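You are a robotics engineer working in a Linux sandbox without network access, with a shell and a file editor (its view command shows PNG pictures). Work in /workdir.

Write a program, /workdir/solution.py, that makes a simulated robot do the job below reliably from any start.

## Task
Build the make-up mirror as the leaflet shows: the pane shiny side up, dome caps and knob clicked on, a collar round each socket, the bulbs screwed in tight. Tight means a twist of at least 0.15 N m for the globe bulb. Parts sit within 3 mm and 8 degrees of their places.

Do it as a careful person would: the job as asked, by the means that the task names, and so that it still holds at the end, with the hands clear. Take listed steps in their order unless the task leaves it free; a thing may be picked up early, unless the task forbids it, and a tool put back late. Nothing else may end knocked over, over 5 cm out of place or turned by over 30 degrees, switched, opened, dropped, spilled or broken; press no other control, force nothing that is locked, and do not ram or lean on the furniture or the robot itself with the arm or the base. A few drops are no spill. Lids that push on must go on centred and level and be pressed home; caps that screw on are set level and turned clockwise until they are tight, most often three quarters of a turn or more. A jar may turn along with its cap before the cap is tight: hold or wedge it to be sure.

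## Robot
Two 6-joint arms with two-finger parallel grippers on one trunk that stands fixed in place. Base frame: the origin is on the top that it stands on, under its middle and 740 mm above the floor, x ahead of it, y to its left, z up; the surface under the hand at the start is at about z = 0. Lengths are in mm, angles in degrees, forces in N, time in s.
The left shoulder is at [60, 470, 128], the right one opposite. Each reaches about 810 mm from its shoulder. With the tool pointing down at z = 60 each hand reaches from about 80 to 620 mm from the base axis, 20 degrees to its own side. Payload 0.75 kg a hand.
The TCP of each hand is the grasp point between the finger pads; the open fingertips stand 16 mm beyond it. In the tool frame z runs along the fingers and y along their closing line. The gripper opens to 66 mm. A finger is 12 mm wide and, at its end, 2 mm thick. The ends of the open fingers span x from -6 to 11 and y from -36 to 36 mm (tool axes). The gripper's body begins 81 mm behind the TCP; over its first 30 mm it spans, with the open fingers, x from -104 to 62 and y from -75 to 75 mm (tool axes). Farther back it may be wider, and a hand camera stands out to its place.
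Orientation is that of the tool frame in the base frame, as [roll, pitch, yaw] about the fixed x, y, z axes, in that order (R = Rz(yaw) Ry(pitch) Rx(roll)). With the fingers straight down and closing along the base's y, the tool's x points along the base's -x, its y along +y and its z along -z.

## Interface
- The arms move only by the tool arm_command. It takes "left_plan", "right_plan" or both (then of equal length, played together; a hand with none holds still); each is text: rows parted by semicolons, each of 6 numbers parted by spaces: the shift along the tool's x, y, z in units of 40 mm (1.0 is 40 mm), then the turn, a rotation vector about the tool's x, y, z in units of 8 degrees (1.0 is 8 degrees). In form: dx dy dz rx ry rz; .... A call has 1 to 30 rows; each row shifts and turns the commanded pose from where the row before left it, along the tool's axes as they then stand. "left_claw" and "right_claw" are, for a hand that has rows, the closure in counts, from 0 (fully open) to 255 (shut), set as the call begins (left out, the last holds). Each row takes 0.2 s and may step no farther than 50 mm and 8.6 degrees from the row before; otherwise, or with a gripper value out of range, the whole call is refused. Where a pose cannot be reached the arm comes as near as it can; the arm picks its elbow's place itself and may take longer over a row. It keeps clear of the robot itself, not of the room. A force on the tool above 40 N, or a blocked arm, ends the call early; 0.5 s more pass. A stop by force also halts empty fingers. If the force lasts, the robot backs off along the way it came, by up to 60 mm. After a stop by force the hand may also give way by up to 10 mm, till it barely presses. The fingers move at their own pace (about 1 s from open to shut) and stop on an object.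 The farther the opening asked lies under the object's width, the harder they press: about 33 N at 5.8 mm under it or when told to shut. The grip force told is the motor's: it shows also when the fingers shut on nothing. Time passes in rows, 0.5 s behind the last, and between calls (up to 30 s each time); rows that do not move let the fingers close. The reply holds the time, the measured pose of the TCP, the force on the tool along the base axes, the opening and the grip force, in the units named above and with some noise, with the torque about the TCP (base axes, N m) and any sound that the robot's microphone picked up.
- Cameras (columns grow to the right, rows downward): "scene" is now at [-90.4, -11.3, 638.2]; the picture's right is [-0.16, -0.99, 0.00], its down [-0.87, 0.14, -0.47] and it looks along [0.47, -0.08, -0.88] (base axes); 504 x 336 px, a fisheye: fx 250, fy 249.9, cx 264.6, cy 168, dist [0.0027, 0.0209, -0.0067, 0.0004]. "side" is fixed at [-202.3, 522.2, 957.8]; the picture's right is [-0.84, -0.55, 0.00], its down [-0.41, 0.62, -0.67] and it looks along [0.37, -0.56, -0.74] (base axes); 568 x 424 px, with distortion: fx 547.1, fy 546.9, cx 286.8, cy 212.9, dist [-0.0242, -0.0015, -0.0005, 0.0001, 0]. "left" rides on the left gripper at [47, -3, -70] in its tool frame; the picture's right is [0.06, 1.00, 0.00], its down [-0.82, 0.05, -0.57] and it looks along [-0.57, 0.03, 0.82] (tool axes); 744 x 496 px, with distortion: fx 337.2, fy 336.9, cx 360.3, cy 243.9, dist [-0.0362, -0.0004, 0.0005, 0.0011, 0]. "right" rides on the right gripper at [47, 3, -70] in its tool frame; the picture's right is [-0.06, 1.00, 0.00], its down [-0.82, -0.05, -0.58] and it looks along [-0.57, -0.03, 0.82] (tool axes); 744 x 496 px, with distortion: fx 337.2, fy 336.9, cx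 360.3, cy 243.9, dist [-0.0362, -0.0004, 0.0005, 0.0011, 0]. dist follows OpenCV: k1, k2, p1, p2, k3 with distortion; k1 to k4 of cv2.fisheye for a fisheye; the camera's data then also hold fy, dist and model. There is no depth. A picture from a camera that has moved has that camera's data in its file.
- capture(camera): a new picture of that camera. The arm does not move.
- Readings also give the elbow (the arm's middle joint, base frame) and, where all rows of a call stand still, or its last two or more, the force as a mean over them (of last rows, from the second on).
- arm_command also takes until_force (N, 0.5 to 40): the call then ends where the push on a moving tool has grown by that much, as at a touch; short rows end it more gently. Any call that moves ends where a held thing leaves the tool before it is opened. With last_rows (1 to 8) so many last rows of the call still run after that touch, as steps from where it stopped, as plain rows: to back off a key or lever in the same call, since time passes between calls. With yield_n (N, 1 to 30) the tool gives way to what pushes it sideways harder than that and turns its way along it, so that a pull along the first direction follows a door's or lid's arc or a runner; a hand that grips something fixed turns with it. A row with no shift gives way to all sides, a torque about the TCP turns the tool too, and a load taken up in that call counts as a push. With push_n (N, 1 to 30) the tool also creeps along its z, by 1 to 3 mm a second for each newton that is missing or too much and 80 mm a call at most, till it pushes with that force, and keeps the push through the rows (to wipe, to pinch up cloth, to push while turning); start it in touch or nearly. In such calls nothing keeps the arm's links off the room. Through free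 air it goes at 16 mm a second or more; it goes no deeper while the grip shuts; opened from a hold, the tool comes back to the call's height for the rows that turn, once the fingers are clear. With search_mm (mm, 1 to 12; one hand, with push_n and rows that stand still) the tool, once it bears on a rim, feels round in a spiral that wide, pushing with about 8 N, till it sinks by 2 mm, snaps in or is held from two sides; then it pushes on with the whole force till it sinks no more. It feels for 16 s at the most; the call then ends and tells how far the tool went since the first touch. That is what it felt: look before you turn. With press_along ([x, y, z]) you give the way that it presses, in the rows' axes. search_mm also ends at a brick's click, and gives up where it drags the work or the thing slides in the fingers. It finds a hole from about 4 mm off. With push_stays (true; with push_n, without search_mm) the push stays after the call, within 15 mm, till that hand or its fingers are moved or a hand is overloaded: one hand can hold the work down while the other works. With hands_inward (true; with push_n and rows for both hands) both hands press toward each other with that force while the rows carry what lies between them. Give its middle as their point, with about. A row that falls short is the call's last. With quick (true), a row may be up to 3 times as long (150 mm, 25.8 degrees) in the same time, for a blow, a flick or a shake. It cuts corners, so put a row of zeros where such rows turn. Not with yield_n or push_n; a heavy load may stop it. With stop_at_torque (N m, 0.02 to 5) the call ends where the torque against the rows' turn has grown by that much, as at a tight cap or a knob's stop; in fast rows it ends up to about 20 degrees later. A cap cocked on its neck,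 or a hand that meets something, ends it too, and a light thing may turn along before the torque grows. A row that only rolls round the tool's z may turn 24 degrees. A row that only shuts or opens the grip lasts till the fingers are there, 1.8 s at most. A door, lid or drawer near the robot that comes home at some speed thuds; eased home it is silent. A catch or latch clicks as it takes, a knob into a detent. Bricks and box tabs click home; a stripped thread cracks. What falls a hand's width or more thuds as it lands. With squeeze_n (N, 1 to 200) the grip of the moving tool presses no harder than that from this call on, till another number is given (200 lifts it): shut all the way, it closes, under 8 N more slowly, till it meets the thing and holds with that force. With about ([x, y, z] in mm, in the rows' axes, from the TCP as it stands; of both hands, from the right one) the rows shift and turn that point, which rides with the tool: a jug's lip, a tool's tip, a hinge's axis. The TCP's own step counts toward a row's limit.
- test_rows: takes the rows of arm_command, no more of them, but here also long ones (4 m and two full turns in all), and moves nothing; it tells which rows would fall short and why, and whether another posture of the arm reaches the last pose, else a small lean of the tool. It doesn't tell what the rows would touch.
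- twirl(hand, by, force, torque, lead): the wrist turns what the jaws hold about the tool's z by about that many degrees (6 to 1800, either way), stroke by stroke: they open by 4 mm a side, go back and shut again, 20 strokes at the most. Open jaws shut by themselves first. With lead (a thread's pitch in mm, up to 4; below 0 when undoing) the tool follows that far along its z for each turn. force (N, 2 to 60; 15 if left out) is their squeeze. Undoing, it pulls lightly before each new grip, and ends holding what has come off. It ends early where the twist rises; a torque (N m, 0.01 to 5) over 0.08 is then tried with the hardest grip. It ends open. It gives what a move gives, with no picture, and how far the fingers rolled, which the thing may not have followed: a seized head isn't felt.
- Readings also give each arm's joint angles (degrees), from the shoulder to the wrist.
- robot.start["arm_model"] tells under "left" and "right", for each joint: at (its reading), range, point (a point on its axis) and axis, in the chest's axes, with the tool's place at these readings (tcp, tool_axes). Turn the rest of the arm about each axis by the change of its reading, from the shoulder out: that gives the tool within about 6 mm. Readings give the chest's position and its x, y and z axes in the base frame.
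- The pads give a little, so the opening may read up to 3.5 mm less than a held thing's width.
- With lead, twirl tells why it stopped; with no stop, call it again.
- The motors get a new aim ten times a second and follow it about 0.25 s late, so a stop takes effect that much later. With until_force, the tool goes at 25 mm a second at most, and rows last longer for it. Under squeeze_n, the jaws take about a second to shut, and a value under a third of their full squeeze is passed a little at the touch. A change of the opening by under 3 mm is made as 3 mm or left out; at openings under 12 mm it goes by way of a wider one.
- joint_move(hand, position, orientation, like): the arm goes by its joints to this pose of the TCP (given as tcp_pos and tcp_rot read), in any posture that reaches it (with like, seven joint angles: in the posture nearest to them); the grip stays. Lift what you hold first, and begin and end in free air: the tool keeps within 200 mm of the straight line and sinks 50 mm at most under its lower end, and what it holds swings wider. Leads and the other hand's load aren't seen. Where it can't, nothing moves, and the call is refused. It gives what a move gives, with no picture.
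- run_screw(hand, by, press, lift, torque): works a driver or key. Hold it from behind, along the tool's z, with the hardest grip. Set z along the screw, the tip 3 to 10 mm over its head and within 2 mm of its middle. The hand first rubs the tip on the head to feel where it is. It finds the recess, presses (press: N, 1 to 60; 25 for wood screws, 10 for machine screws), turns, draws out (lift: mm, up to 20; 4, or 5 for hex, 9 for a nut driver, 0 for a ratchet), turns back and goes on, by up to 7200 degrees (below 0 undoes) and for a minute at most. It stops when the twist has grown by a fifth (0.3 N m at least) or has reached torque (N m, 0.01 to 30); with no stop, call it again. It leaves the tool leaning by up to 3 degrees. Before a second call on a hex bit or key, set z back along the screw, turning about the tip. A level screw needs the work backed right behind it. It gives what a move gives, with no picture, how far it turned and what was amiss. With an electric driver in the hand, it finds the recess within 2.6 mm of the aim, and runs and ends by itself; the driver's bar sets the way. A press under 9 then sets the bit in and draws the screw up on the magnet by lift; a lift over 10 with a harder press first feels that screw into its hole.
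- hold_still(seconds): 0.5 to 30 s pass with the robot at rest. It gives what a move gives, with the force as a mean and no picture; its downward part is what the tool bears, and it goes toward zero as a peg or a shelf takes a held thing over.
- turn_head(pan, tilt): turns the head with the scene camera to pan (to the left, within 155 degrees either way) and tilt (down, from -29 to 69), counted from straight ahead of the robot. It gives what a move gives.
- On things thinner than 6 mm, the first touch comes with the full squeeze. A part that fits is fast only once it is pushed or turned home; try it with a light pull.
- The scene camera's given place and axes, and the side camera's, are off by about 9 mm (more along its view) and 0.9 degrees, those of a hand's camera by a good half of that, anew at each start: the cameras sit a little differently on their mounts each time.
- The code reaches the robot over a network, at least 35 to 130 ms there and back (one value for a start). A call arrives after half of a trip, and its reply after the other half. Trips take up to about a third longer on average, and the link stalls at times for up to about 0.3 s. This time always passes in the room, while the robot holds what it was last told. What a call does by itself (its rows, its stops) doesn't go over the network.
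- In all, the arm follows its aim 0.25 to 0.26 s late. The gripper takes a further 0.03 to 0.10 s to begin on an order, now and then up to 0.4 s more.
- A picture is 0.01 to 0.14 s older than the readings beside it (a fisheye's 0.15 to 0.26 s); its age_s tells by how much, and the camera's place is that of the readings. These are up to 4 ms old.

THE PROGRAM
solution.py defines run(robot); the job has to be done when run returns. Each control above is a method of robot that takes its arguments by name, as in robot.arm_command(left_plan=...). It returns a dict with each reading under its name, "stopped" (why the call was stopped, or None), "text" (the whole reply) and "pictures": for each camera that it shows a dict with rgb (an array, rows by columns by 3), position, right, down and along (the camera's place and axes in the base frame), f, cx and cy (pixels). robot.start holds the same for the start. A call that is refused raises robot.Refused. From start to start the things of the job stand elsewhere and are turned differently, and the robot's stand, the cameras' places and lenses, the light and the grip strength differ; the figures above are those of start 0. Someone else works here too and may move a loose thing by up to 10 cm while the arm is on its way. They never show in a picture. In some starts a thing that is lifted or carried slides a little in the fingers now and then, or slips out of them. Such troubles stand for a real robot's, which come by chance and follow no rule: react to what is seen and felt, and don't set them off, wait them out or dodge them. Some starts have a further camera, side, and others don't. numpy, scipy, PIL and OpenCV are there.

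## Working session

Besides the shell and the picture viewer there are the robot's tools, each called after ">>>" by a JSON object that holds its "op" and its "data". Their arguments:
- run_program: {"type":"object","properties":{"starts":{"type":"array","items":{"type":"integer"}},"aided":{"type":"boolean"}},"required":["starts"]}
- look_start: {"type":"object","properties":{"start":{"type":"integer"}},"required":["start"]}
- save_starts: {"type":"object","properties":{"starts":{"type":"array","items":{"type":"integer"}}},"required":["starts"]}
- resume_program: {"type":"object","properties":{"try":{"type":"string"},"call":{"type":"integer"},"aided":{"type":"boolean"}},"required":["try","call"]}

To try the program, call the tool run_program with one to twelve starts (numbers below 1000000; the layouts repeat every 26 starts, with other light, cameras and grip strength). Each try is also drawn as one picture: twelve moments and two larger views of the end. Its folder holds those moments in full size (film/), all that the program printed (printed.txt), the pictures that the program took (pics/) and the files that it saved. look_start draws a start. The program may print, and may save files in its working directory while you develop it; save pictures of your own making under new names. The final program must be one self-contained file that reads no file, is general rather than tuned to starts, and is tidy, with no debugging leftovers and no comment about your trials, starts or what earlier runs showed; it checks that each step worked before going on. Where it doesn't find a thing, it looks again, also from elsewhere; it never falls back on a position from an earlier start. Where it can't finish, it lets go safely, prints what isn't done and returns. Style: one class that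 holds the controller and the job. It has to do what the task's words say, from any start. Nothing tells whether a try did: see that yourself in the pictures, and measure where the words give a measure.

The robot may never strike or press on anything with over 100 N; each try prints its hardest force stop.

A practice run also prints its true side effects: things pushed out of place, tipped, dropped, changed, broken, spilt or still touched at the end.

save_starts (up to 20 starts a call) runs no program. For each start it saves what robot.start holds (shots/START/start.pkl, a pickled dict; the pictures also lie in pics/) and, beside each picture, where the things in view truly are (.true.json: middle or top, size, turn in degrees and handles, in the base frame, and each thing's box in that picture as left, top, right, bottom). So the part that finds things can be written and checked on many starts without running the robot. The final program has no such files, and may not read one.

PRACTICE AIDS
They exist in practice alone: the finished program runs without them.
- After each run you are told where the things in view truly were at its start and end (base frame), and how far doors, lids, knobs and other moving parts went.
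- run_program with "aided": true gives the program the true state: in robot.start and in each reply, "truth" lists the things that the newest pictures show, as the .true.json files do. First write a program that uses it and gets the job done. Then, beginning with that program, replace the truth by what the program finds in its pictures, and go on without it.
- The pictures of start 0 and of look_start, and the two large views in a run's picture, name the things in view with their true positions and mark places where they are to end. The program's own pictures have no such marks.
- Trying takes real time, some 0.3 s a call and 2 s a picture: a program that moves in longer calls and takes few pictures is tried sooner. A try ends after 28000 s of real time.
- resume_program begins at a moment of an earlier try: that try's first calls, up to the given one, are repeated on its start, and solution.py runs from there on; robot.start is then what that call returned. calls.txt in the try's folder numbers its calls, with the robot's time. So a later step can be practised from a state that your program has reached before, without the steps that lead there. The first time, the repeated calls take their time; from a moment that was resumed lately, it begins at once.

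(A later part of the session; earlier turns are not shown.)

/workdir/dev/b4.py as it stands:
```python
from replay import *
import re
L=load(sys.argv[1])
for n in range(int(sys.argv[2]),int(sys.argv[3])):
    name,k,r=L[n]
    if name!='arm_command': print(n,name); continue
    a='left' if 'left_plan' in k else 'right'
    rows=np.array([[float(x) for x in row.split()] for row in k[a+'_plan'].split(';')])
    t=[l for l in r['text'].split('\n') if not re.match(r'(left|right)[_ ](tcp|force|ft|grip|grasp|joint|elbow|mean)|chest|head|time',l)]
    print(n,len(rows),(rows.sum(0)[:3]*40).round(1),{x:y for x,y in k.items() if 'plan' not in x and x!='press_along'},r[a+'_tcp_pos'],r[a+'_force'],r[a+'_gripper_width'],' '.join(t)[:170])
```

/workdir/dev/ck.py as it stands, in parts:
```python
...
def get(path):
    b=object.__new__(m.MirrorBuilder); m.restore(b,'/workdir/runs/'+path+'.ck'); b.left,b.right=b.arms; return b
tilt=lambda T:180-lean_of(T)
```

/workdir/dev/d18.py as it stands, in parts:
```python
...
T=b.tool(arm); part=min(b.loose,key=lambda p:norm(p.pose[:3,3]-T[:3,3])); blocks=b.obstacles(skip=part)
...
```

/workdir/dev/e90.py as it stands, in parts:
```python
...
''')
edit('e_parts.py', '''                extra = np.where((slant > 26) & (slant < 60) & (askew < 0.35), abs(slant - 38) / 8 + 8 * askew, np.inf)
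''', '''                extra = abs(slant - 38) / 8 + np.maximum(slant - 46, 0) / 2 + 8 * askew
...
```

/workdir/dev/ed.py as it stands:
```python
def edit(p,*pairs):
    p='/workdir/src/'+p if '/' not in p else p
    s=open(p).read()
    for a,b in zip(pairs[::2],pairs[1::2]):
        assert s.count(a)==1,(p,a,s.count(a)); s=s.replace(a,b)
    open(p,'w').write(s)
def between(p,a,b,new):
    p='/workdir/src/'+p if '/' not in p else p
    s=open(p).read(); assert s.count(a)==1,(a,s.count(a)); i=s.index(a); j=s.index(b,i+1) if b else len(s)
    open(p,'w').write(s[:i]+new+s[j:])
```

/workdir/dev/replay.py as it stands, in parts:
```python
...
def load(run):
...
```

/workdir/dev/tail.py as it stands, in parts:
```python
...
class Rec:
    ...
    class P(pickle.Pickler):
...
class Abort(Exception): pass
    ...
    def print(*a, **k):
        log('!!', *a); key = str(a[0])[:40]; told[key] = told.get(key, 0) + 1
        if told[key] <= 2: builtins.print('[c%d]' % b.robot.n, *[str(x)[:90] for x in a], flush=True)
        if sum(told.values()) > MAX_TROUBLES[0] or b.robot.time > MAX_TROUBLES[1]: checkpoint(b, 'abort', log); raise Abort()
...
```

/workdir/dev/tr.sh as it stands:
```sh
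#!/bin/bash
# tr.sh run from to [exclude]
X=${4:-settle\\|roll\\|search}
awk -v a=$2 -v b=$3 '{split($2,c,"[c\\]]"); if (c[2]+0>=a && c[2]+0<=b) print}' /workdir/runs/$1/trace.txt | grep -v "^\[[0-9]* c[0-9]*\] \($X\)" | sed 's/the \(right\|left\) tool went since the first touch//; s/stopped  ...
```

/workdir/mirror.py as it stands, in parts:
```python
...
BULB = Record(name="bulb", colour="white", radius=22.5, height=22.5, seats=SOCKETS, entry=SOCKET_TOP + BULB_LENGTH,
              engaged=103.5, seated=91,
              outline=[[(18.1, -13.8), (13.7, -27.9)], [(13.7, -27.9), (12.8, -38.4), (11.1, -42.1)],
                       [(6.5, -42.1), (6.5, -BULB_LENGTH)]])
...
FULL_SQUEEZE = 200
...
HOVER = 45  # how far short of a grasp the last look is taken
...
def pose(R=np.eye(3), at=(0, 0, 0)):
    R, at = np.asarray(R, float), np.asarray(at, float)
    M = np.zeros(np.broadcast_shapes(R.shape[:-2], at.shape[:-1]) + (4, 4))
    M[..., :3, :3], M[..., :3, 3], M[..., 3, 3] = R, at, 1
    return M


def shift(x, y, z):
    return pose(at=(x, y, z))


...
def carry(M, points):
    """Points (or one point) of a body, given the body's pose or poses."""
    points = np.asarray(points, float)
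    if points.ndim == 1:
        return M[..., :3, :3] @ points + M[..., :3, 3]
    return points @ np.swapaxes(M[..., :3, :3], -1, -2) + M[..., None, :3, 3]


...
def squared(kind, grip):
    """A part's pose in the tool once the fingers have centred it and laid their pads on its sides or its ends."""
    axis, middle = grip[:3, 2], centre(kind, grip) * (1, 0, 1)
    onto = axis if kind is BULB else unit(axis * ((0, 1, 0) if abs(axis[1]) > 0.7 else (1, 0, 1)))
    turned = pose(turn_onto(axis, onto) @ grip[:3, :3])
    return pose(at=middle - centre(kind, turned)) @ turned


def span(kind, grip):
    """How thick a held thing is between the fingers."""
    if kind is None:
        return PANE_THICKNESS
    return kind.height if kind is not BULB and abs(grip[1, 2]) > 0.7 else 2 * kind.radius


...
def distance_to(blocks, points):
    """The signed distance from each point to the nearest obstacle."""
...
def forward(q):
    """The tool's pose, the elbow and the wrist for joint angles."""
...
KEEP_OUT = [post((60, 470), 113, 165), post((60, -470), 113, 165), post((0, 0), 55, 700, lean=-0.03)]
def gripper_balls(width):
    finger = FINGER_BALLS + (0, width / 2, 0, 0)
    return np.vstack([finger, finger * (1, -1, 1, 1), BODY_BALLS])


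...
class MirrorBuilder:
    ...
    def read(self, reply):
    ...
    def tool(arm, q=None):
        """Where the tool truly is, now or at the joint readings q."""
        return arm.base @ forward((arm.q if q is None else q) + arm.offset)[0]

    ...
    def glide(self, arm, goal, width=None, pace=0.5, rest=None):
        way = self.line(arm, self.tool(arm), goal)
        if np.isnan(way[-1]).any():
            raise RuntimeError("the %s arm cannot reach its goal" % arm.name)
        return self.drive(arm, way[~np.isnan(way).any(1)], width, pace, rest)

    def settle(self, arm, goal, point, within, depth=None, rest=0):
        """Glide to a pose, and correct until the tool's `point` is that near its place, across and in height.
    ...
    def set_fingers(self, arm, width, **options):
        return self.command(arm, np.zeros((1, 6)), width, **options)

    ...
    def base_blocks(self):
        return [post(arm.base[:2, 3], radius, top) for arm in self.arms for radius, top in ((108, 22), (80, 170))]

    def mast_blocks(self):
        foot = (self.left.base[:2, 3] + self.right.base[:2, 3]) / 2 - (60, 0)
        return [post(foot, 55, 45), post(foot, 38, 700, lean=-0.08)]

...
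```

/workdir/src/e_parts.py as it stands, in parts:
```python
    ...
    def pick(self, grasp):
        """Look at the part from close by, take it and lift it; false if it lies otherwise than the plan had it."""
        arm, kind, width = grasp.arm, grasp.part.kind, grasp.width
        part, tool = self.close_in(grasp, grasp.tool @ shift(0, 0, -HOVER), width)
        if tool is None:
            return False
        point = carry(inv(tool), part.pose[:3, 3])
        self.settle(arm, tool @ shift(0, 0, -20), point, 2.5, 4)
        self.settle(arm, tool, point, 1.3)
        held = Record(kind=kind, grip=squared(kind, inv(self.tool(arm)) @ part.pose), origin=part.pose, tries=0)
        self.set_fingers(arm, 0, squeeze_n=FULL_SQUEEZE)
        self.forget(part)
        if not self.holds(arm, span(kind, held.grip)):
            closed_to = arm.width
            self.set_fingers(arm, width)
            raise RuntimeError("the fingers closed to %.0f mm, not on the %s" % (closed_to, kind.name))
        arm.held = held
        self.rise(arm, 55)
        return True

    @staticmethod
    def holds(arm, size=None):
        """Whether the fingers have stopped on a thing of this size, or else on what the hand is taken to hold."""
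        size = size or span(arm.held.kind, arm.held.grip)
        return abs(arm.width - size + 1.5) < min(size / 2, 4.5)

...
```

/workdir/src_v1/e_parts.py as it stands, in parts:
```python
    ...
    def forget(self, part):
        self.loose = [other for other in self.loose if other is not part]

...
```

```bash
cd /workdir/dev; cat pics.py; python pics.py 031_start96:689 031_start96:691 031_start96:702 031_start96:705; cat ck.py; sed -n 140,347p ../src/a_geometry.py
```

```text
"""pics.py run:call[:x0,y0,x1,y1] ... -> tmp/a.png (nearest capture at or before call)"""
from h import *
ims=[];C={}
for a in sys.argv[1:]:
    p=a.split(':'); L=C.setdefault(p[0],load(p[0]) if p[0] not in C else None); n=int(p[1])
    while L[n][0]!='capture': n-=1
    im=cv2.imread(L[n][2]['file'])
    if len(p)>2:
        x0,y0,x1,y1=map(int,p[2].split(',')); im=im[y0:y1,x0:x1]; z=min(744/im.shape[1],496/im.shape[0]); im=cv2.resize(im,None,fx=z,fy=z,interpolation=cv2.INTER_CUBIC)
    im=cv2.copyMakeBorder(im[:496,:744],0,max(496-im.shape[0],0),0,max(744-im.shape[1],0),0); cv2.putText(im,'%s c%d'%(p[0],n),(5,20),0,.6,(0,255,255),2); ims.append(im)
if len(ims)%2 and len(ims)>1: ims.append(ims[0]*0)
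cv2.imwrite('/workdir/tmp/a.png',np.vstack([np.hstack(ims[i:i+2]) for i in range(0,len(ims),2)]))
import sys,types,pickle,time; sys.path[:0]=['/workdir/tmp','/workdir']
m=types.ModuleType('m'); exec(compile(open('/workdir/mirror.py').read()+'\n'+open('/workdir/dev/tail.py').read(),'mirror.py','exec'),vars(m))
globals().update({k:v for k,v in vars(m).items() if not k.startswith('__')})
def get(path):
    b=object.__new__(m.MirrorBuilder); m.restore(b,'/workdir/runs/'+path+'.ck'); b.left,b.right=b.arms; return b
tilt=lambda T:180-lean_of(T)
def tool_turn(heading, tilt, slope=0):
    """The camera faces the heading, the fingers lean that way by tilt, and their closing line has this slope."""
    return spin(2, heading) @ spin(0, slope) @ spin(1, 180 - np.asarray(tilt))


def tool_poses(point, offset, headings, tilts, slopes=(0,)):
    """Tool poses that bring the tool's point `offset` to `point`, and the tilt of each."""
    heading, tilt, slope = (a.ravel() for a in np.meshgrid(headings, tilts, slopes))
    R = tool_turn(heading, tilt, slope)
    return pose(R, point - R @ np.asarray(offset, float)), tilt


def turn_onto(a, b):
    """The least rotation that brings the direction a onto b."""
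    axis = np.cross(a, b)
    return cv2.Rodrigues(unit(axis) * np.arctan2(norm(axis), a @ b))[0]


def placements(grip, point, lean, headings=range(0, 360, 10)):
    """Tool poses that bring a held part's origin to a point with its axis leaning so, the closing line about level."""
    tilts = np.arange(-85, 86)
    off = abs(lean_of(tool_turn(0, tilts) @ grip[:3, :3]) - lean)
    R = tool_turn(0, tilts[(off + 0.1 * abs(tilts)).argmin()])
    axis = R @ grip[:3, 2]
    R = spin(2, np.array(headings)) @ turn_onto(axis, spin(2, bearing(axis)) @ spin(1, lean)[:, 2]) @ R
    return pose(R, point - R @ grip[:3, 3])


def centre(kind, M):
    """The middle of a part, or of a bulb's globe."""
    return carry(M, (0, 0, 0 if kind is BULB else kind.height / 2))


def squared(kind, grip):
    """A part's pose in the tool once the fingers have centred it and laid their pads on its sides or its ends."""
    axis, middle = grip[:3, 2], centre(kind, grip) * (1, 0, 1)
    onto = axis if kind is BULB else unit(axis * ((0, 1, 0) if abs(axis[1]) > 0.7 else (1, 0, 1)))
    turned = pose(turn_onto(axis, onto) @ grip[:3, :3])
    return pose(at=middle - centre(kind, turned)) @ turned


def span(kind, grip):
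    """How thick a held thing is between the fingers."""
    if kind is None:
        return PANE_THICKNESS
    return kind.height if kind is not BULB and abs(grip[1, 2]) > 0.7 else 2 * kind.radius


def pane_hold(edge, slew, flip, tilt=0, width=PANE_THICKNESS, depth=28):
    """The tool pose in which the lower finger, `depth` from its tip, lies at a point of the pane's lower edge.

    edge: a pose at that point with x into the pane; slew: the fingers' angle from x; flip: the camera's side.
    """
    along, up = spin(2, slew)[:, 0], np.array([0, 0, flip])
    R = np.stack([np.cross(up, along), up, along], 1)
    return edge @ pose(spin(1, tilt)) @ pose(R, R @ (-4, 0, depth - 16) + (0, 0, width / 2))


def hinged(edge, distance, tilt):
    """An edge of the pane, raised by tilting the pane about a line that far from it."""
    return edge @ pose(spin(1, tilt), (distance, 0, 0)) @ shift(-distance, 0, 0)


def ring(radius, centre, count=32):
    angle = np.arange(count) * 2 * np.pi / count
    return np.asarray(centre, float) + radius * np.stack([np.cos(angle), np.sin(angle), 0 * angle], 1)


def box(half, bottom, top):
    return np.array([(x * half[0], y * half[1], z) for x in (-1, 1) for y in (-1, 1) for z in (bottom, top)], float)


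def ball(radius, centre):
    rim = ring(radius, (0, 0, 0), 8)
    return centre + np.vstack([rim, rim @ spin(0, 90), rim @ spin(1, 90)])


def solve(misfit, x, steps, scale=np.inf):
    """Gauss-Newton with a unit prior on x; misfits well over `scale` count little."""
    for _ in range(steps):
        r = misfit(x)
        J = np.stack([(misfit(x + 1e-3 * e) - r) / 1e-3 for e in np.eye(len(x))], 1)
        weighted = J.T / (1 + (r / scale) ** 2)
        x = x - np.linalg.solve(weighted @ J + np.eye(len(x)), weighted @ r + x)
    return x


def cheapest(options):
    return min((option for option in options if np.isfinite(option.cost)), key=lambda option: option.cost, default=None)


def block(M, half, top, rounding=0, bottom=-100, lean=0):
    """An obstacle: an upright rounded box about a pose, which may lean along the pose's x."""
    return M[0, 3], M[1, 3], np.radians(bearing(M[:3, 0])), half[0], half[1], rounding, bottom, top, lean


def post(at, radius, top, lean=0):
    return block(shift(at[0], at[1], 0), (0, 0), top, radius, lean=lean)


def distance_to(blocks, points):
    """The signed distance from each point to the nearest obstacle."""
    x, y, yaw, half_x, half_y, rounding, bottom, top, lean = np.array(blocks, np.float32).T
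    points = points.astype(np.float32)
    dx, dy, z = points[..., 0, None] - x, points[..., 1, None] - y, points[..., 2, None]
    a = abs(dx * np.cos(yaw) + dy * np.sin(yaw) - lean * z) - half_x
    b = abs(dy * np.cos(yaw) - dx * np.sin(yaw)) - half_y
    side = np.sqrt(np.maximum(a, 0) ** 2 + np.maximum(b, 0) ** 2) + np.minimum(np.maximum(a, b), 0) - rounding
    side, over = side / np.sqrt(1 + lean ** 2), np.maximum(z - top, bottom - z)
    return (np.sqrt(np.maximum(side, 0) ** 2 + np.maximum(over, 0) ** 2) + np.minimum(np.maximum(side, over), 0)).min(-1)


def block_points(obstacle):
    """Points on an obstacle's surface whose hull is the obstacle."""
    x, y, yaw, half_x, half_y, rounding, bottom, top, lean = obstacle
    edge = ring(1, (0, 0, 0), 12) @ spin(2, 15)
    edge = rounding * edge + np.sign(edge) * (half_x, half_y, 0)
    edge = np.vstack([edge, (edge + np.roll(edge, 1, 0)) / 2])
    points = np.vstack([edge + (lean * z, 0, z) for z in np.linspace(max(bottom, 0), top, 3)])
    return carry(pose(spin(2, np.degrees(yaw)), (x, y, 0)), points)


def part_blocks(kind, M):
    """A loose or fitted part as obstacles."""
    if kind is BULB:
        balls = [(0, 22.5), (-32, 14), (-52, 8)]
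    elif M[2, 2] > 0.9:
        return [post(M[:3, 3], kind.radius, M[2, 3] + kind.height)]
    else:
        balls = [(kind.height / 2, kind.radius + 2)]
    return [post(at, radius, at[2] + radius) for z, radius in balls for at in [carry(M, (0, 0, z))]]


# ---- Arm model, in axes at the shoulder ----

def forward(q):
    """The tool's pose, the elbow and the wrist for joint angles."""
    q = np.moveaxis(np.asarray(q, float), -1, 0)
    upper = spin(2, q[0]) @ spin(1, q[1])
    fore = upper @ spin(1, q[2] - 90)
    hand = fore @ spin(0, q[3]) @ spin(1, q[4]) @ spin(0, q[5])
    elbow = upper @ UPPER_ARM
    wrist = elbow + FOREARM * fore[..., 0]
    return pose(hand @ spin(1, 90), wrist + HAND * hand[..., 0]), elbow, wrist


def backward(M):
    """Joint angles for tool poses, with the elbow up and the wrist bent forward; NaN where out of reach."""
    wrist = M[..., :3, 3] - HAND * M[..., :3, 2]
    upper, span = norm(UPPER_ARM), norm(wrist, axis=-1)
    crook = np.degrees(np.arctan2(UPPER_ARM[0], UPPER_ARM[2]))
    with np.errstate(invalid="ignore"):
        shoulder = np.degrees(np.arccos(wrist[..., 2] / span)
                              - np.arccos((upper ** 2 + span ** 2 - FOREARM ** 2) / (2 * upper * span))) - crook
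        elbow = np.degrees(np.arccos((span ** 2 - upper ** 2 - FOREARM ** 2) / (2 * upper * FOREARM))) + crook
    waist = bearing(wrist)
    W = spin(1, 90 - shoulder - elbow) @ spin(2, -waist) @ M[..., :3, :3] @ spin(1, -90)
    return np.stack([waist, shoulder, elbow, np.degrees(np.arctan2(W[..., 1, 0], -W[..., 2, 0])),
                     np.degrees(np.arccos(np.clip(W[..., 0, 0], -1, 1))),
                     np.degrees(np.arctan2(W[..., 0, 1], W[..., 0, 2]))], -1)


def joint_lag(q, sense):
    """How far the command has to lead the soft joints, by their load and the sense in which each last moved."""
    tool, elbow, wrist = forward(q)
    hand = carry(tool, (-15, 0, -110))
    outward = spin(2, q[0])[:, 0] / 1000
    on_shoulder = (hand / 2 + (wrist + elbow) / 4) @ outward
    on_elbow = (0.7 * hand + 0.15 * wrist - 0.85 * elbow) @ outward
    forearm = unit(wrist - elbow)
    axes = np.array([forearm, unit(np.cross(forearm, tool[:3, 2]))])
    on_wrist = np.cross(hand - wrist, axes)[:, 2] / 1000
    sag = np.r_[0, 2.7 * on_shoulder, 1.85 * on_elbow, 2.3 * on_wrist, 0]
    return sense * (0.08, 0.15 + 1.35 * on_shoulder, 0.35, 0.12, 0.13, 0.15) - sag


def joint_give(q, point):
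    """How far each soft joint gives for a newton that pushes up at a point of the tool."""
    levers = (carry(forward(q + np.eye(6))[0], point) - carry(forward(q)[0], point))[:, 2] / np.radians(1000)
    return np.degrees(levers / JOINT_STIFFNESS)


def rows_between(poses):
    """The steps from pose to pose in the units of arm_command, each cut up to fit a row."""
    rows = []
    for start, end in zip(poses, poses[1:]):
        step = untwist(inv(start) @ end)
        count = int(max(norm(step[:3]) / 49, norm(step[3:]) / 8.4)) + 1
        stops = np.array([twist(step * i / count) for i in range(count + 1)])
        rows += list(untwist(inv(stops[:-1]) @ stops[1:]) / (40, 40, 40, 8, 8, 8))
    return rows


# What the robot's own controller keeps the grippers out of, by its readings.
KEEP_OUT = [post((60, 470), 113, 165), post((60, -470), 113, 165), post((0, 0), 55, 700, lean=-0.03)]


def gripper_balls(width):
    finger = FINGER_BALLS + (0, width / 2, 0, 0)
    return np.vstack([finger, finger * (1, -1, 1, 1), BODY_BALLS])


def fingers_lowest(tools, width):
    """The height of the fingers' lowest point in each tool pose."""
    balls = gripper_balls(width)[:2 * len(FINGER_BALLS)]
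    return (carry(tools, balls[:, :3])[..., 2] - balls[:, 3]).min(-1)
```

View /workdir/tmp/a.png

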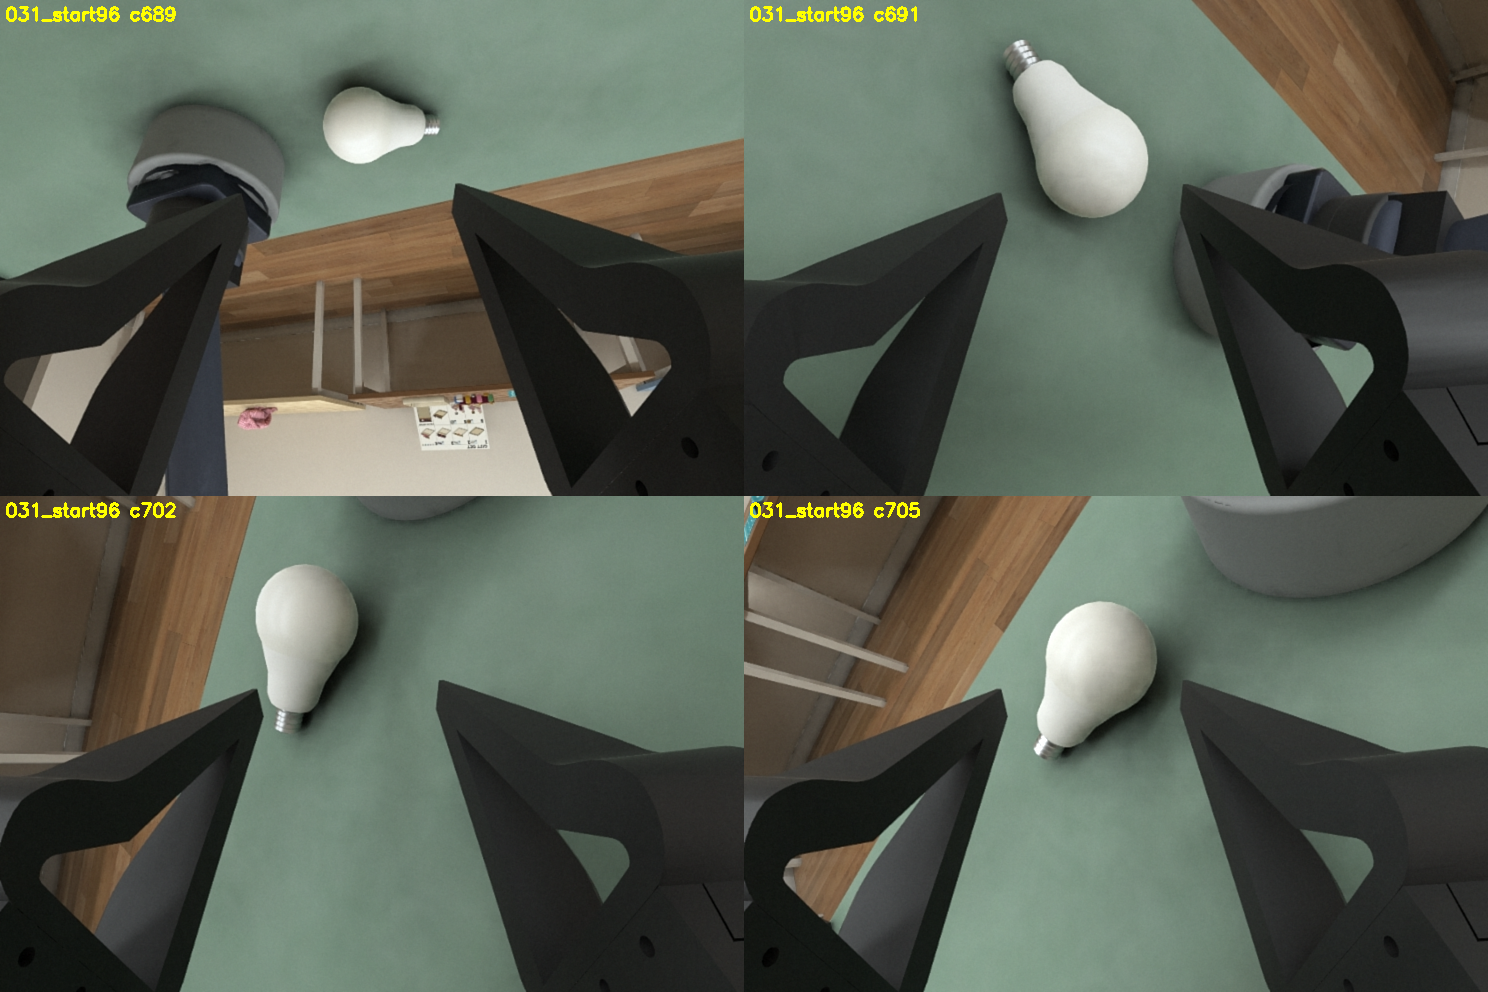

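```bash
cd /workdir/dev; cat d18.py; cat > d40.py <<'EOF'
from ck import *
from replay import load
b=get('031_start96/abort'); L=load('031_start96'); arm=b.right
print([a.base[:3,3] for a in b.arms], b.mast_blocks())
for n in (693,698,707,711):
    b.read(L[n][2]); T=b.tool(arm); print(n,'q',arm.q,'tool',T[:3,3],'tilt',tilt(T),'slope',np.degrees(np.arcsin(T[2,1])))
    balls=gripper_balls(56); P=carry(T,balls[:,:3])
    for name,bl in (('foot',b.mast_blocks()[:1]),('mast',b.mast_blocks()[1:]),('base',b.base_blocks())):
        d=distance_to(bl,P)-balls[:,3]; i=d.argmin(); print('  ',name,round(d[i],1),balls[i],P[i])
    R=carry(arm.shoulder@forward(arm.q)[0],balls[:,:3]); d=distance_to(KEEP_OUT,R)-balls[:,3]; i=d.argmin(); print('   keep',d[i],balls[i],R[i]); print('   table',(P[:,2]-balls[:,3]).min(), L[n][2]['right_force'],L[n][2]['right_ft_torque'])
    g=np.array([6,-128,23.]) if n<700 else np.array([-23,-118,23.])
    print('   globe gap on rise',[round((norm(P+(0,0,h)-g,axis=1)-balls[:,3]-22.5).min(),1) for h in range(0,45,5)])
EOF
OMP_NUM_THREADS=1 python d40.py
```

```text
from h import *
run,stop=sys.argv[1],int(sys.argv[2])
box=play(run,stop=stop); m=box.m; b=box.b; arm=b.busy; v=box.views[-1]
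im=np.clip(v.image[...,::-1]-6,0,255).astype(np.uint8).copy()
T=b.tool(arm); part=min(b.loose,key=lambda p:norm(p.pose[:3,3]-T[:3,3])); blocks=b.obstacles(skip=part)
g=b.gaps(arm,arm.q,blocks,arm.width)[0]; B=m.gripper_balls(arm.width)
for i in np.argsort(g)[:5]: print(i,g[i].round(1),B[i] if i<len(B) else 'forearm',m.carry(T,B[min(i,len(B)-1),:3]))
print(arm.q,m.parts(b),b.rack[:3,3],m.bearing(b.rack[:3,0]),T)
for p in m.carry(T,m.FINGER_CORNERS*(1,arm.width/66,1)): cv2.circle(im,tuple(map(int,m.project(v,p))),2,(0,0,255),-1)
for o in b.rack_blocks():
    for p in m.block_points(o): cv2.circle(im,tuple(map(int,m.project(v,p))),1,(255,0,0),-1)
cv2.imwrite('/workdir/tmp/a.png',im)
[array([ 35.1 , 458.71, 128.27]), array([  70.49, -477.17,  128.39])] [(np.float64(-7.205179381908451), np.float64(-9.232905412772539), np.float64(0.0), 0, 0, 55, -100, 45, 0), (np.float64(-7.205179381908451), np.float64(-9.232905412772539), np.float64(0.0), 0, 0, 38, -100, 700, -0.08)]
693 q [ 74.52  15.92 122.26  53.99  57.95   1.93] tool [  15.21 -126.81   29.16] tilt 42.819710498711856 slope 29.629287872718404
   foot 32.5 [  2.  34. -16.  11.] [  10.27 -103.95   58.64]
   mast 42.6 [  1.  39. -33.  17.] [  20.17 -101.23   73.11]
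   base 168.5 [ 10. -60. -95.  21.] [  98.57 -188.29   73.84]
   keep 17.914398193359375 [  1.  39. -33.  17.] [ 24.03 -85.99  76.13]
   table 3.185560392469081 [2.9, -2.8, 5.9] [-0.4, 0.13, 0.27]
   globe gap on rise [np.float64(4.0), np.float64(1.8), np.float64(-0.2), np.float64(-1.2), np.float64(-1.3), np.float64(-0.2), np.float64(1.7), np.float64(4.4), np.float64(7.6)]
698 q [ 74.55  15.88 122.32  54.16  57.85   1.59] tool [  14.88 -126.62   29.26] tilt 42.86828882437845 slope 29.870107864937445
   foot 32.5 [  2.  34. -16.  11.] [   9.9  -103.91   58.84]
   mast 42.5 [  1.  39. -33.  17.] [  19.8  -101.23   73.33]
   base 168.5 [ 10. -60. -95.  21.] [  98.37 -188.14   73.64]
   keep 17.810420989990234 [  1.  39. -33.  17.] [ 23.67 -85.99  76.34]
   table 3.1823761667287647 [7.8, -11.3, 19.2] [-0.93, -0.36, 0.11]
   globe gap on rise [np.float64(3.7), np.float64(1.5), np.float64(-0.6), np.float64(-1.6), np.float64(-1.7), np.float64(-0.6), np.float64(1.3), np.float64(4.1), np.float64(7.3)]
707 q [ 75.    18.1  128.35  74.18  57.    75.99] tool [ -13.45 -120.06   27.66] tilt 54.44086379252268 slope -29.822954627182067
   foot 26.1 [ 7. 30.  6.  4.] [ -2.43 -94.17  13.76]
   mast 43.0 [ 7. 30.  6.  4.] [ -2.43 -94.17  13.76]
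   base 128.9 [ -82.    0. -124.   34.] [ 103.18 -210.2    46.98]
   keep 17.561892318725587 [ 7.  29.  13.5  2.2] [ -1.8  -74.76  11.9 ]
   table 3.8339580037460577 [2.8, 1.8, 0.6] [-0.05, 0.18, 0.26]
   globe gap on rise [np.float64(2.0), np.float64(3.9), np.float64(2.2), np.float64(1.4), np.float64(1.5), np.float64(2.5), np.float64(4.4), np.float64(6.9), np.float64(10.0)]
711 q [ 74.94  18.1  128.81  75.16  56.9   74.67] tool [ -13.87 -120.23   27.53] tilt 54.85240023133484 slope -29.43230106895885
   foot 26.1 [ 7. 30.  6.  4.] [ -2.82 -94.2   13.91]
   mast 43.0 [ 7. 30.  6.  4.] [ -2.82 -94.2   13.91]
   base 127.9 [ -82.    0. -124.   34.] [ 102.56 -210.94   45.33]
   keep 17.58512763977051 [ 7.  29.  13.5  2.2] [ -2.06 -74.77  12.01]
   table 3.9642432138636208 [4.6, 6.6, 2.1] [0.25, -0.03, -0.1]
   globe gap on rise [np.float64(2.2), np.float64(3.6), np.float64(2.0), np.float64(1.2), np.float64(1.3), np.float64(2.4), np.float64(4.3), np.float64(6.8), np.float64(10.0)]
```

```bash
cd /workdir/dev; cat > e91.py <<'EOF'
from ed import *
between('e_parts.py', '''        point = carry(inv(tool), part.pose[:3, 3])
        self.settle(arm, tool @ shift(0, 0, -20)''', '''        arm.held = held
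''', '''        point = carry(inv(tool), part.pose[:3, 3])
        try:
            self.settle(arm, tool @ shift(0, 0, -20), point, 2.5, 4)
            self.settle(arm, tool, point, 1.3, 3 if kind is BULB else 1.3)
            held = Record(kind=kind, grip=squared(kind, inv(self.tool(arm)) @ part.pose), origin=part.pose, tries=0)
            self.set_fingers(arm, 0, squeeze_n=FULL_SQUEEZE)
            self.forget(part)
            if not self.holds(arm, span(kind, held.grip)):
                raise RuntimeError("the fingers closed to %.0f mm, not on the %s" % (arm.width, kind.name))
        except RuntimeError:
            self.set_fingers(arm, width)
            self.glide(arm, tool @ shift(0, 0, -HOVER))  # going straight up might scoop the part
            raise
''')
EOF
python e91.py; W=200 ./tr.sh 031_start92 535 560; echo; W=200 ./tr.sh 031_start93 620 645; echo; W=200 ./tr.sh 031_start99 665 700; echo; W=200 ./tr.sh 031_start95 325 345;  echo; W=200 ./tr.sh 031_start100 410 430
```

```text
[c538] press 3 [ 0.05 0.02 99.25] F [2.4 3.93 7.22] w 43.1 
[c540] insert DONE seat 2
[c540] screwing_stance left seat 2 cost 17.1 -160..-20
[c543] measure_frame [360.05 153.48 0.45] 98.47
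[c543] measure_globe [-0.24 -0.01 99.94] h 99.7
[c546] measure_frame [359.97 153.63 0.04] 98.51
[c546] measure_globe [-0.06 0.27 99.38] h 99.1
[c547] !! the left arm cannot reach its goal
[c548] screwing_stance left seat 2 cost 17.4 -160..-30
[c550] measure_frame [359.89 153.59 0.01] 98.44
[c550] measure_globe [-0.17 0.08 99.67] h 99.6
[c552] measure_frame [359.99 153.89 0.29] 98.46
[c552] measure_globe [-0.15 0.13 99.57] h 99.2

[c621] track n 78 share 0.76 z 129.6 lean 0.7
[c621] measure_grip [3.49 0.33 6.62] [-0.63 0.01 -0.78]
[c621] measure_frame [287.17 38.77 0.47] 178.27
[c625] press 3 [ 1.64 0.66 104.6 ] F [2.34 2.95 6.57] w 43.3 
[c626] press 4 [ 0.73 0.7 99.43] F [1.69 1.95 8.06] w 43.3 
[c628] insert DONE seat 1
[c628] screwing_stance left seat 1 cost 7.1 -160..160
[c631] measure_frame [288.65 38.5 -0.06] 178.47
[c631] measure_globe [ -0.6 -0.18 100.07] h 100.1
[c633] measure_frame [288.58 39.3 0.14] 178.49
[c633] measure_globe [ -0.6 -0.65 100.08] h 100.0
[c634] !! the left arm cannot reach its goal
[c635] screwing_stance left seat 1 cost 6.1 -160..160
[c637] measure_frame [288.61 39.09 0.15] 178.47
[c637] measure_globe [ -0.72 -0.29 100.15] h 100.0
[c640] measure_frame [289.05 38.97 -0.01] 178.48
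[c640] measure_globe [-0.73 -0.54 99.99] h 100.0

[c667] tighten True -38.4 [0.01, -0.02, 0.36]
[c670] measure_frame [348.73 94.55 0.11] -89.20
[c670] measure_globe [ 0.39 -0.07 91.87] h 91.6
[c671] screw_in DONE
[c671] plan bulb right at [ 273. -423. 23.] lean 70 tilt 0 cost 11.1 relay [ 150. -120. 22.5]
[c680] pick True w 43.0
[c682] track n 70 share 0.91 z 61.1 lean 76.8
[c682] measure_grip [ 4.52 -0.09 7.11] [ 0.91 -0.28 -0.31]
[c682] !! the bulb cannot be laid down here
[c685] track n 73 share 0.94 z 64.6 lean 74.0
[c685] measure_grip [ 4.53 -0.11 7.1 ] [ 0.91 -0.28 -0.3 ]
[c685] !! the bulb cannot be laid down here
[c688] track n 71 share 0.93 z 73.4 lean 60.2
[c688] measure_grip [ 4.5 -0.09 7.14] [ 0.91 -0.28 -0.3 ]
[c691] press 1.5 [-119.62 -83.32 41.76] F [ 0.27 -0.46 1.69] w 43.0 
[c694] plan bulb left at [ 152. -122. 23.] lean 70 tilt 24 cost 12.0 relay [450. 600. 22.5]

[c330] press 3 [ 2.81 5.09 50.15] F [ 8.39 14.78 4.09] w 33.8 
[c337] !! the right arm stays 5 mm off its goal
[c341] track n 82 share 0.82 z 69.8 lean 0.5
[c341] measure_grip [ 0.4 0.03 23.07] [ 0.58 -0.01 -0.81]
[c341] measure_frame [335.11 35.85 0.02] -89.19

[c412] measure_frame [350.49 147.49 -0.1 ] -89.74
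[c412] inspect collar 2 done True
[c412] insert DONE seat 2
[c412] checkpoint step5
[c412] plan bulb right at [332. -87. 22.] lean 68 tilt 24 cost 4.8 
[c421] !! the right arm stays 4 mm off its goal
[c422] plan bulb right at [334. -88. 23.] lean 70 tilt 24 cost 7.5 
[c429] pick True w 43.2
```

```bash
cd /workdir/dev; python b4.py 031_start92 543 549 | cut -c1-200; python b4.py 031_start93 631 636 | cut -c1-200;  python b4.py 031_start95 322 340 | cut -c1-200; python b4.py 031_start100 412 423 | cut -c1-200; W=200 ./tr.sh 031_start99 694 760 measure_frame; W=200 ./tr.sh 031_start95 315 350
```

```text
543 capture
544 7 [-2.9  0.5 24.4] {} [477.5, 51.5, 118.1] [-15.4, 17.2, -6.2] 66.1 
545 6 [-1.1  0.5  3. ] {} [478.4, 52.6, 109.8] [16.9, -17.8, 5.1] 66.1 
546 capture
547 6 [-2.2  2.2 11.7] {} [477.2, 52.7, 105.8] [-18.7, 18.6, -5.1] 66.1 
548 5 [  4.7  -4.1 -57. ] {} [476.8, 52.3, 144.8] [7.5, -7.3, -4.4] 66.1 
631 capture
632 7 [-4.6 -1.8 25.5] {} [421.5, 23.6, 119.9] [-13.0, 15.2, -5.6] 66.0 
633 capture
634 6 [ 0.3  1.  17.2] {} [423.1, 21.1, 104.5] [8.5, -8.8, 2.7] 66.0 
635 5 [  1.7  -1.6 -56. ] {} [423.3, 21.9, 148.2] [16.4, -20.7, 3.7] 66.0 
322 5 [ 0.5 -0.7 -1.5] {} [337.2, 135.2, 71.2] [2.2, 3.8, -3.0] 33.8 
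323 5 [ 0.8 -0.4 -0.6] {} [336.0, 135.1, 71.3] [-2.3, -2.6, -3.5] 33.8 
324 6 [ 1.   0.5 -0.4] {} [337.0, 135.6, 74.0] [-0.8, 1.0, -2.5] 33.8 
325 5 [-0.5 -0.1  0.9] {} [336.8, 136.1, 74.6] [3.8, 5.6, 0.1] 33.8 
326 5 [-1.1  0.1  1. ] {} [336.5, 134.7, 72.4] [0.1, 0.2, -1.1] 33.8 
327 5 [0.8 0.1 0.4] {} [337.7, 136.9, 77.0] [-8.1, -15.4, -3.8] 33.8 
328 6 [-2.7 -0.4  1.8] {} [337.1, 136.6, 72.4] [1.6, 4.3, 0.6] 33.8 
329 5 [ 1.5 -0.3 -3.5] {} [337.7, 136.9, 70.6] [11.3, 20.9, -1.3] 33.8 
330 8 [0. 0. 0.] {'push_n': 3} [340.0, 140.0, 70.9] [6.4, 11.8, 6.2] 33.8 
331 4 [  5.9  -1.9 -12. ] {} [336.4, 135.4, 69.7] [1.9, 2.8, -2.7] 33.8 
332 6 [-6.3 -0.   6.3] {} [335.5, 133.9, 70.6] [-6.8, -12.5, 2.5] 33.8 
333 6 [ 2.   0.6 -0.3] {} [335.9, 136.2, 70.8] [0.6, 0.0, 1.9] 33.8 
334 5 [ 0.6  0.7 -1.1] {} [336.2, 135.8, 70.6] [-9.6, -16.9, 0.1] 33.8 
335 5 [ 0.9  0.4 -1.1] {} [336.9, 135.9, 67.7] [3.6, 6.0, 1.5] 33.8 
336 6 [ 1.9 -0.2 -2.9] {} [337.3, 136.6, 71.4] [3.2, 7.4, 0.0] 33.8 
337 5 [-0.  -0.2 -1. ] {} [336.7, 135.2, 67.6] [3.9, 8.7, -2.0] 33.8 
338 5 [ 32.4  -2.1 -40.5] {} [336.1, 135.8, 107.3] [0.6, 0.7, -7.6] 33.8 
339 30 [ -5.6   6.3 -41.4] {} [323.2, 127.8, 153.9] [9.0, 23.3, 1.0] 33.8 
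412 capture
413 12 [  -4.   295.8 -231. ] {} [348.4, 530.4, 336.7] [-7.4, -3.2, -10.2] 47.7 
414 21 [-95.9 565.6 190. ] {'right_claw': 4} [331.8, -52.7, 66.2] [-12.0, -23.5, -3.4] 65.0 
415 capture
416 6 [ 4.7 -3.3 18.3] {} [334.0, -65.5, 45.3] [3.9, 7.8, -0.7] 65.0 
417 6 [ 0.1  1.5 18.6] {} [332.3, -71.2, 32.6] [6.5, 13.0, 3.1] 64.8 
418 6 [ 0.3 -0.3  3.2] {} [332.3, -71.2, 32.5] [3.1, 6.6, 5.4] 64.6 
419 6 [ 0.3 -0.3  3.2] {} [332.0, -71.7, 32.3] [-2.6, -1.3, 5.4] 64.6 
420 6 [-0.1 -0.5  2.9] {} [332.0, -71.6, 32.3] [-4.0, -3.8, 8.8] 64.6 
421 6 [ 0.  -0.5  2.9] {} [332.0, -71.7, 32.1] [5.7, 15.2, 13.7] 64.6 
422 5 [ 18.4  -6.2 -44.2] {} [335.3, -78.6, 57.2] [1.6, 1.6, -7.6] 65.0 
[c694] plan bulb left at [ 152. -122. 23.] lean 70 tilt 24 cost 12.0 relay [450. 600. 22.5]
[c699] settle [ 1.64 -0.23 -1.43]
[c701] settle [-0.16 -0.54 -0.16]
[c703] pick True w 43.0
[c705] track n 72 share 0.77 z 63.0 lean 72.1
[c705] measure_grip [4.94 0.07 6.48] [-0.94 -0.33 0.01]
[c707] settle [ 0.23 -0.25 -0.51]
[c708] press 1.5 [ 24.37 374.74 28.52] F [3.43 1.72 2.01] w 43.0 
[c711] plan bulb left at [450. 603. 24.] lean 70 tilt 32 cost 1.9 
[c714] settle [ 1.29 -0.68 -0.96]
[c715] settle [-0.42 -0.03 -0.38]
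[c717] pick True w 43.0
[c719] track n 65 share 0.64 z 128.2 lean 0.4
[c719] measure_grip [3.43 0.11 6.9 ] [-0.63 0.01 -0.77]
[c727] settle [-0.53 0.07 -0.95]
[c729] press 3 [ 0.9 -0.92 102.37] F [ 1.53 -1.15 5.74] w 43.0 
[c731] insert DONE seat 0
[c731] screwing_stance left seat 0 cost 3.6 -160..160
[c733] measure_globe [ -0.16 0.07 100.06] h 99.6
[c734] settle [-0.86 -0.28 -2.2 ]
[c735] measure_globe [ -0.78 0.16 100.38] h 99.2
[c742] settle [-0.53 -0.22 0.12]
[c745] roll 160 None tz 0.03
[c747] roll -159 None tz 0.02
[c750] roll 159 None tz 0.12
[c752] roll -159 None tz -0.01
[c755] roll 159 None tz 0.05
[c757] roll -159 None tz 0.00
[c760] roll -37 12 (left hand): the torque grew by tz -0.27
[c316] pick True w 34.1
[c318] track n 83 share 0.83 z 72.0 lean 3.3
[c318] measure_grip [-0.02 -0.04 20.55] [ 0.57 -0.01 -0.82]
[c318] measure_frame [335.87 35.77 -0.1 ] -89.16
[c330] press 3 [ 2.81 5.09 50.15] F [ 8.39 14.78 4.09] w 33.8 
[c337] !! the right arm stays 5 mm off its goal
[c341] track n 82 share 0.82 z 69.8 lean 0.5
[c341] measure_grip [ 0.4 0.03 23.07] [ 0.58 -0.01 -0.81]
[c341] measure_frame [335.11 35.85 0.02] -89.19
[c350] press 3 [ 0.82 1.18 31.91] F [1.12 2.68 5.57] w 33.8 
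```

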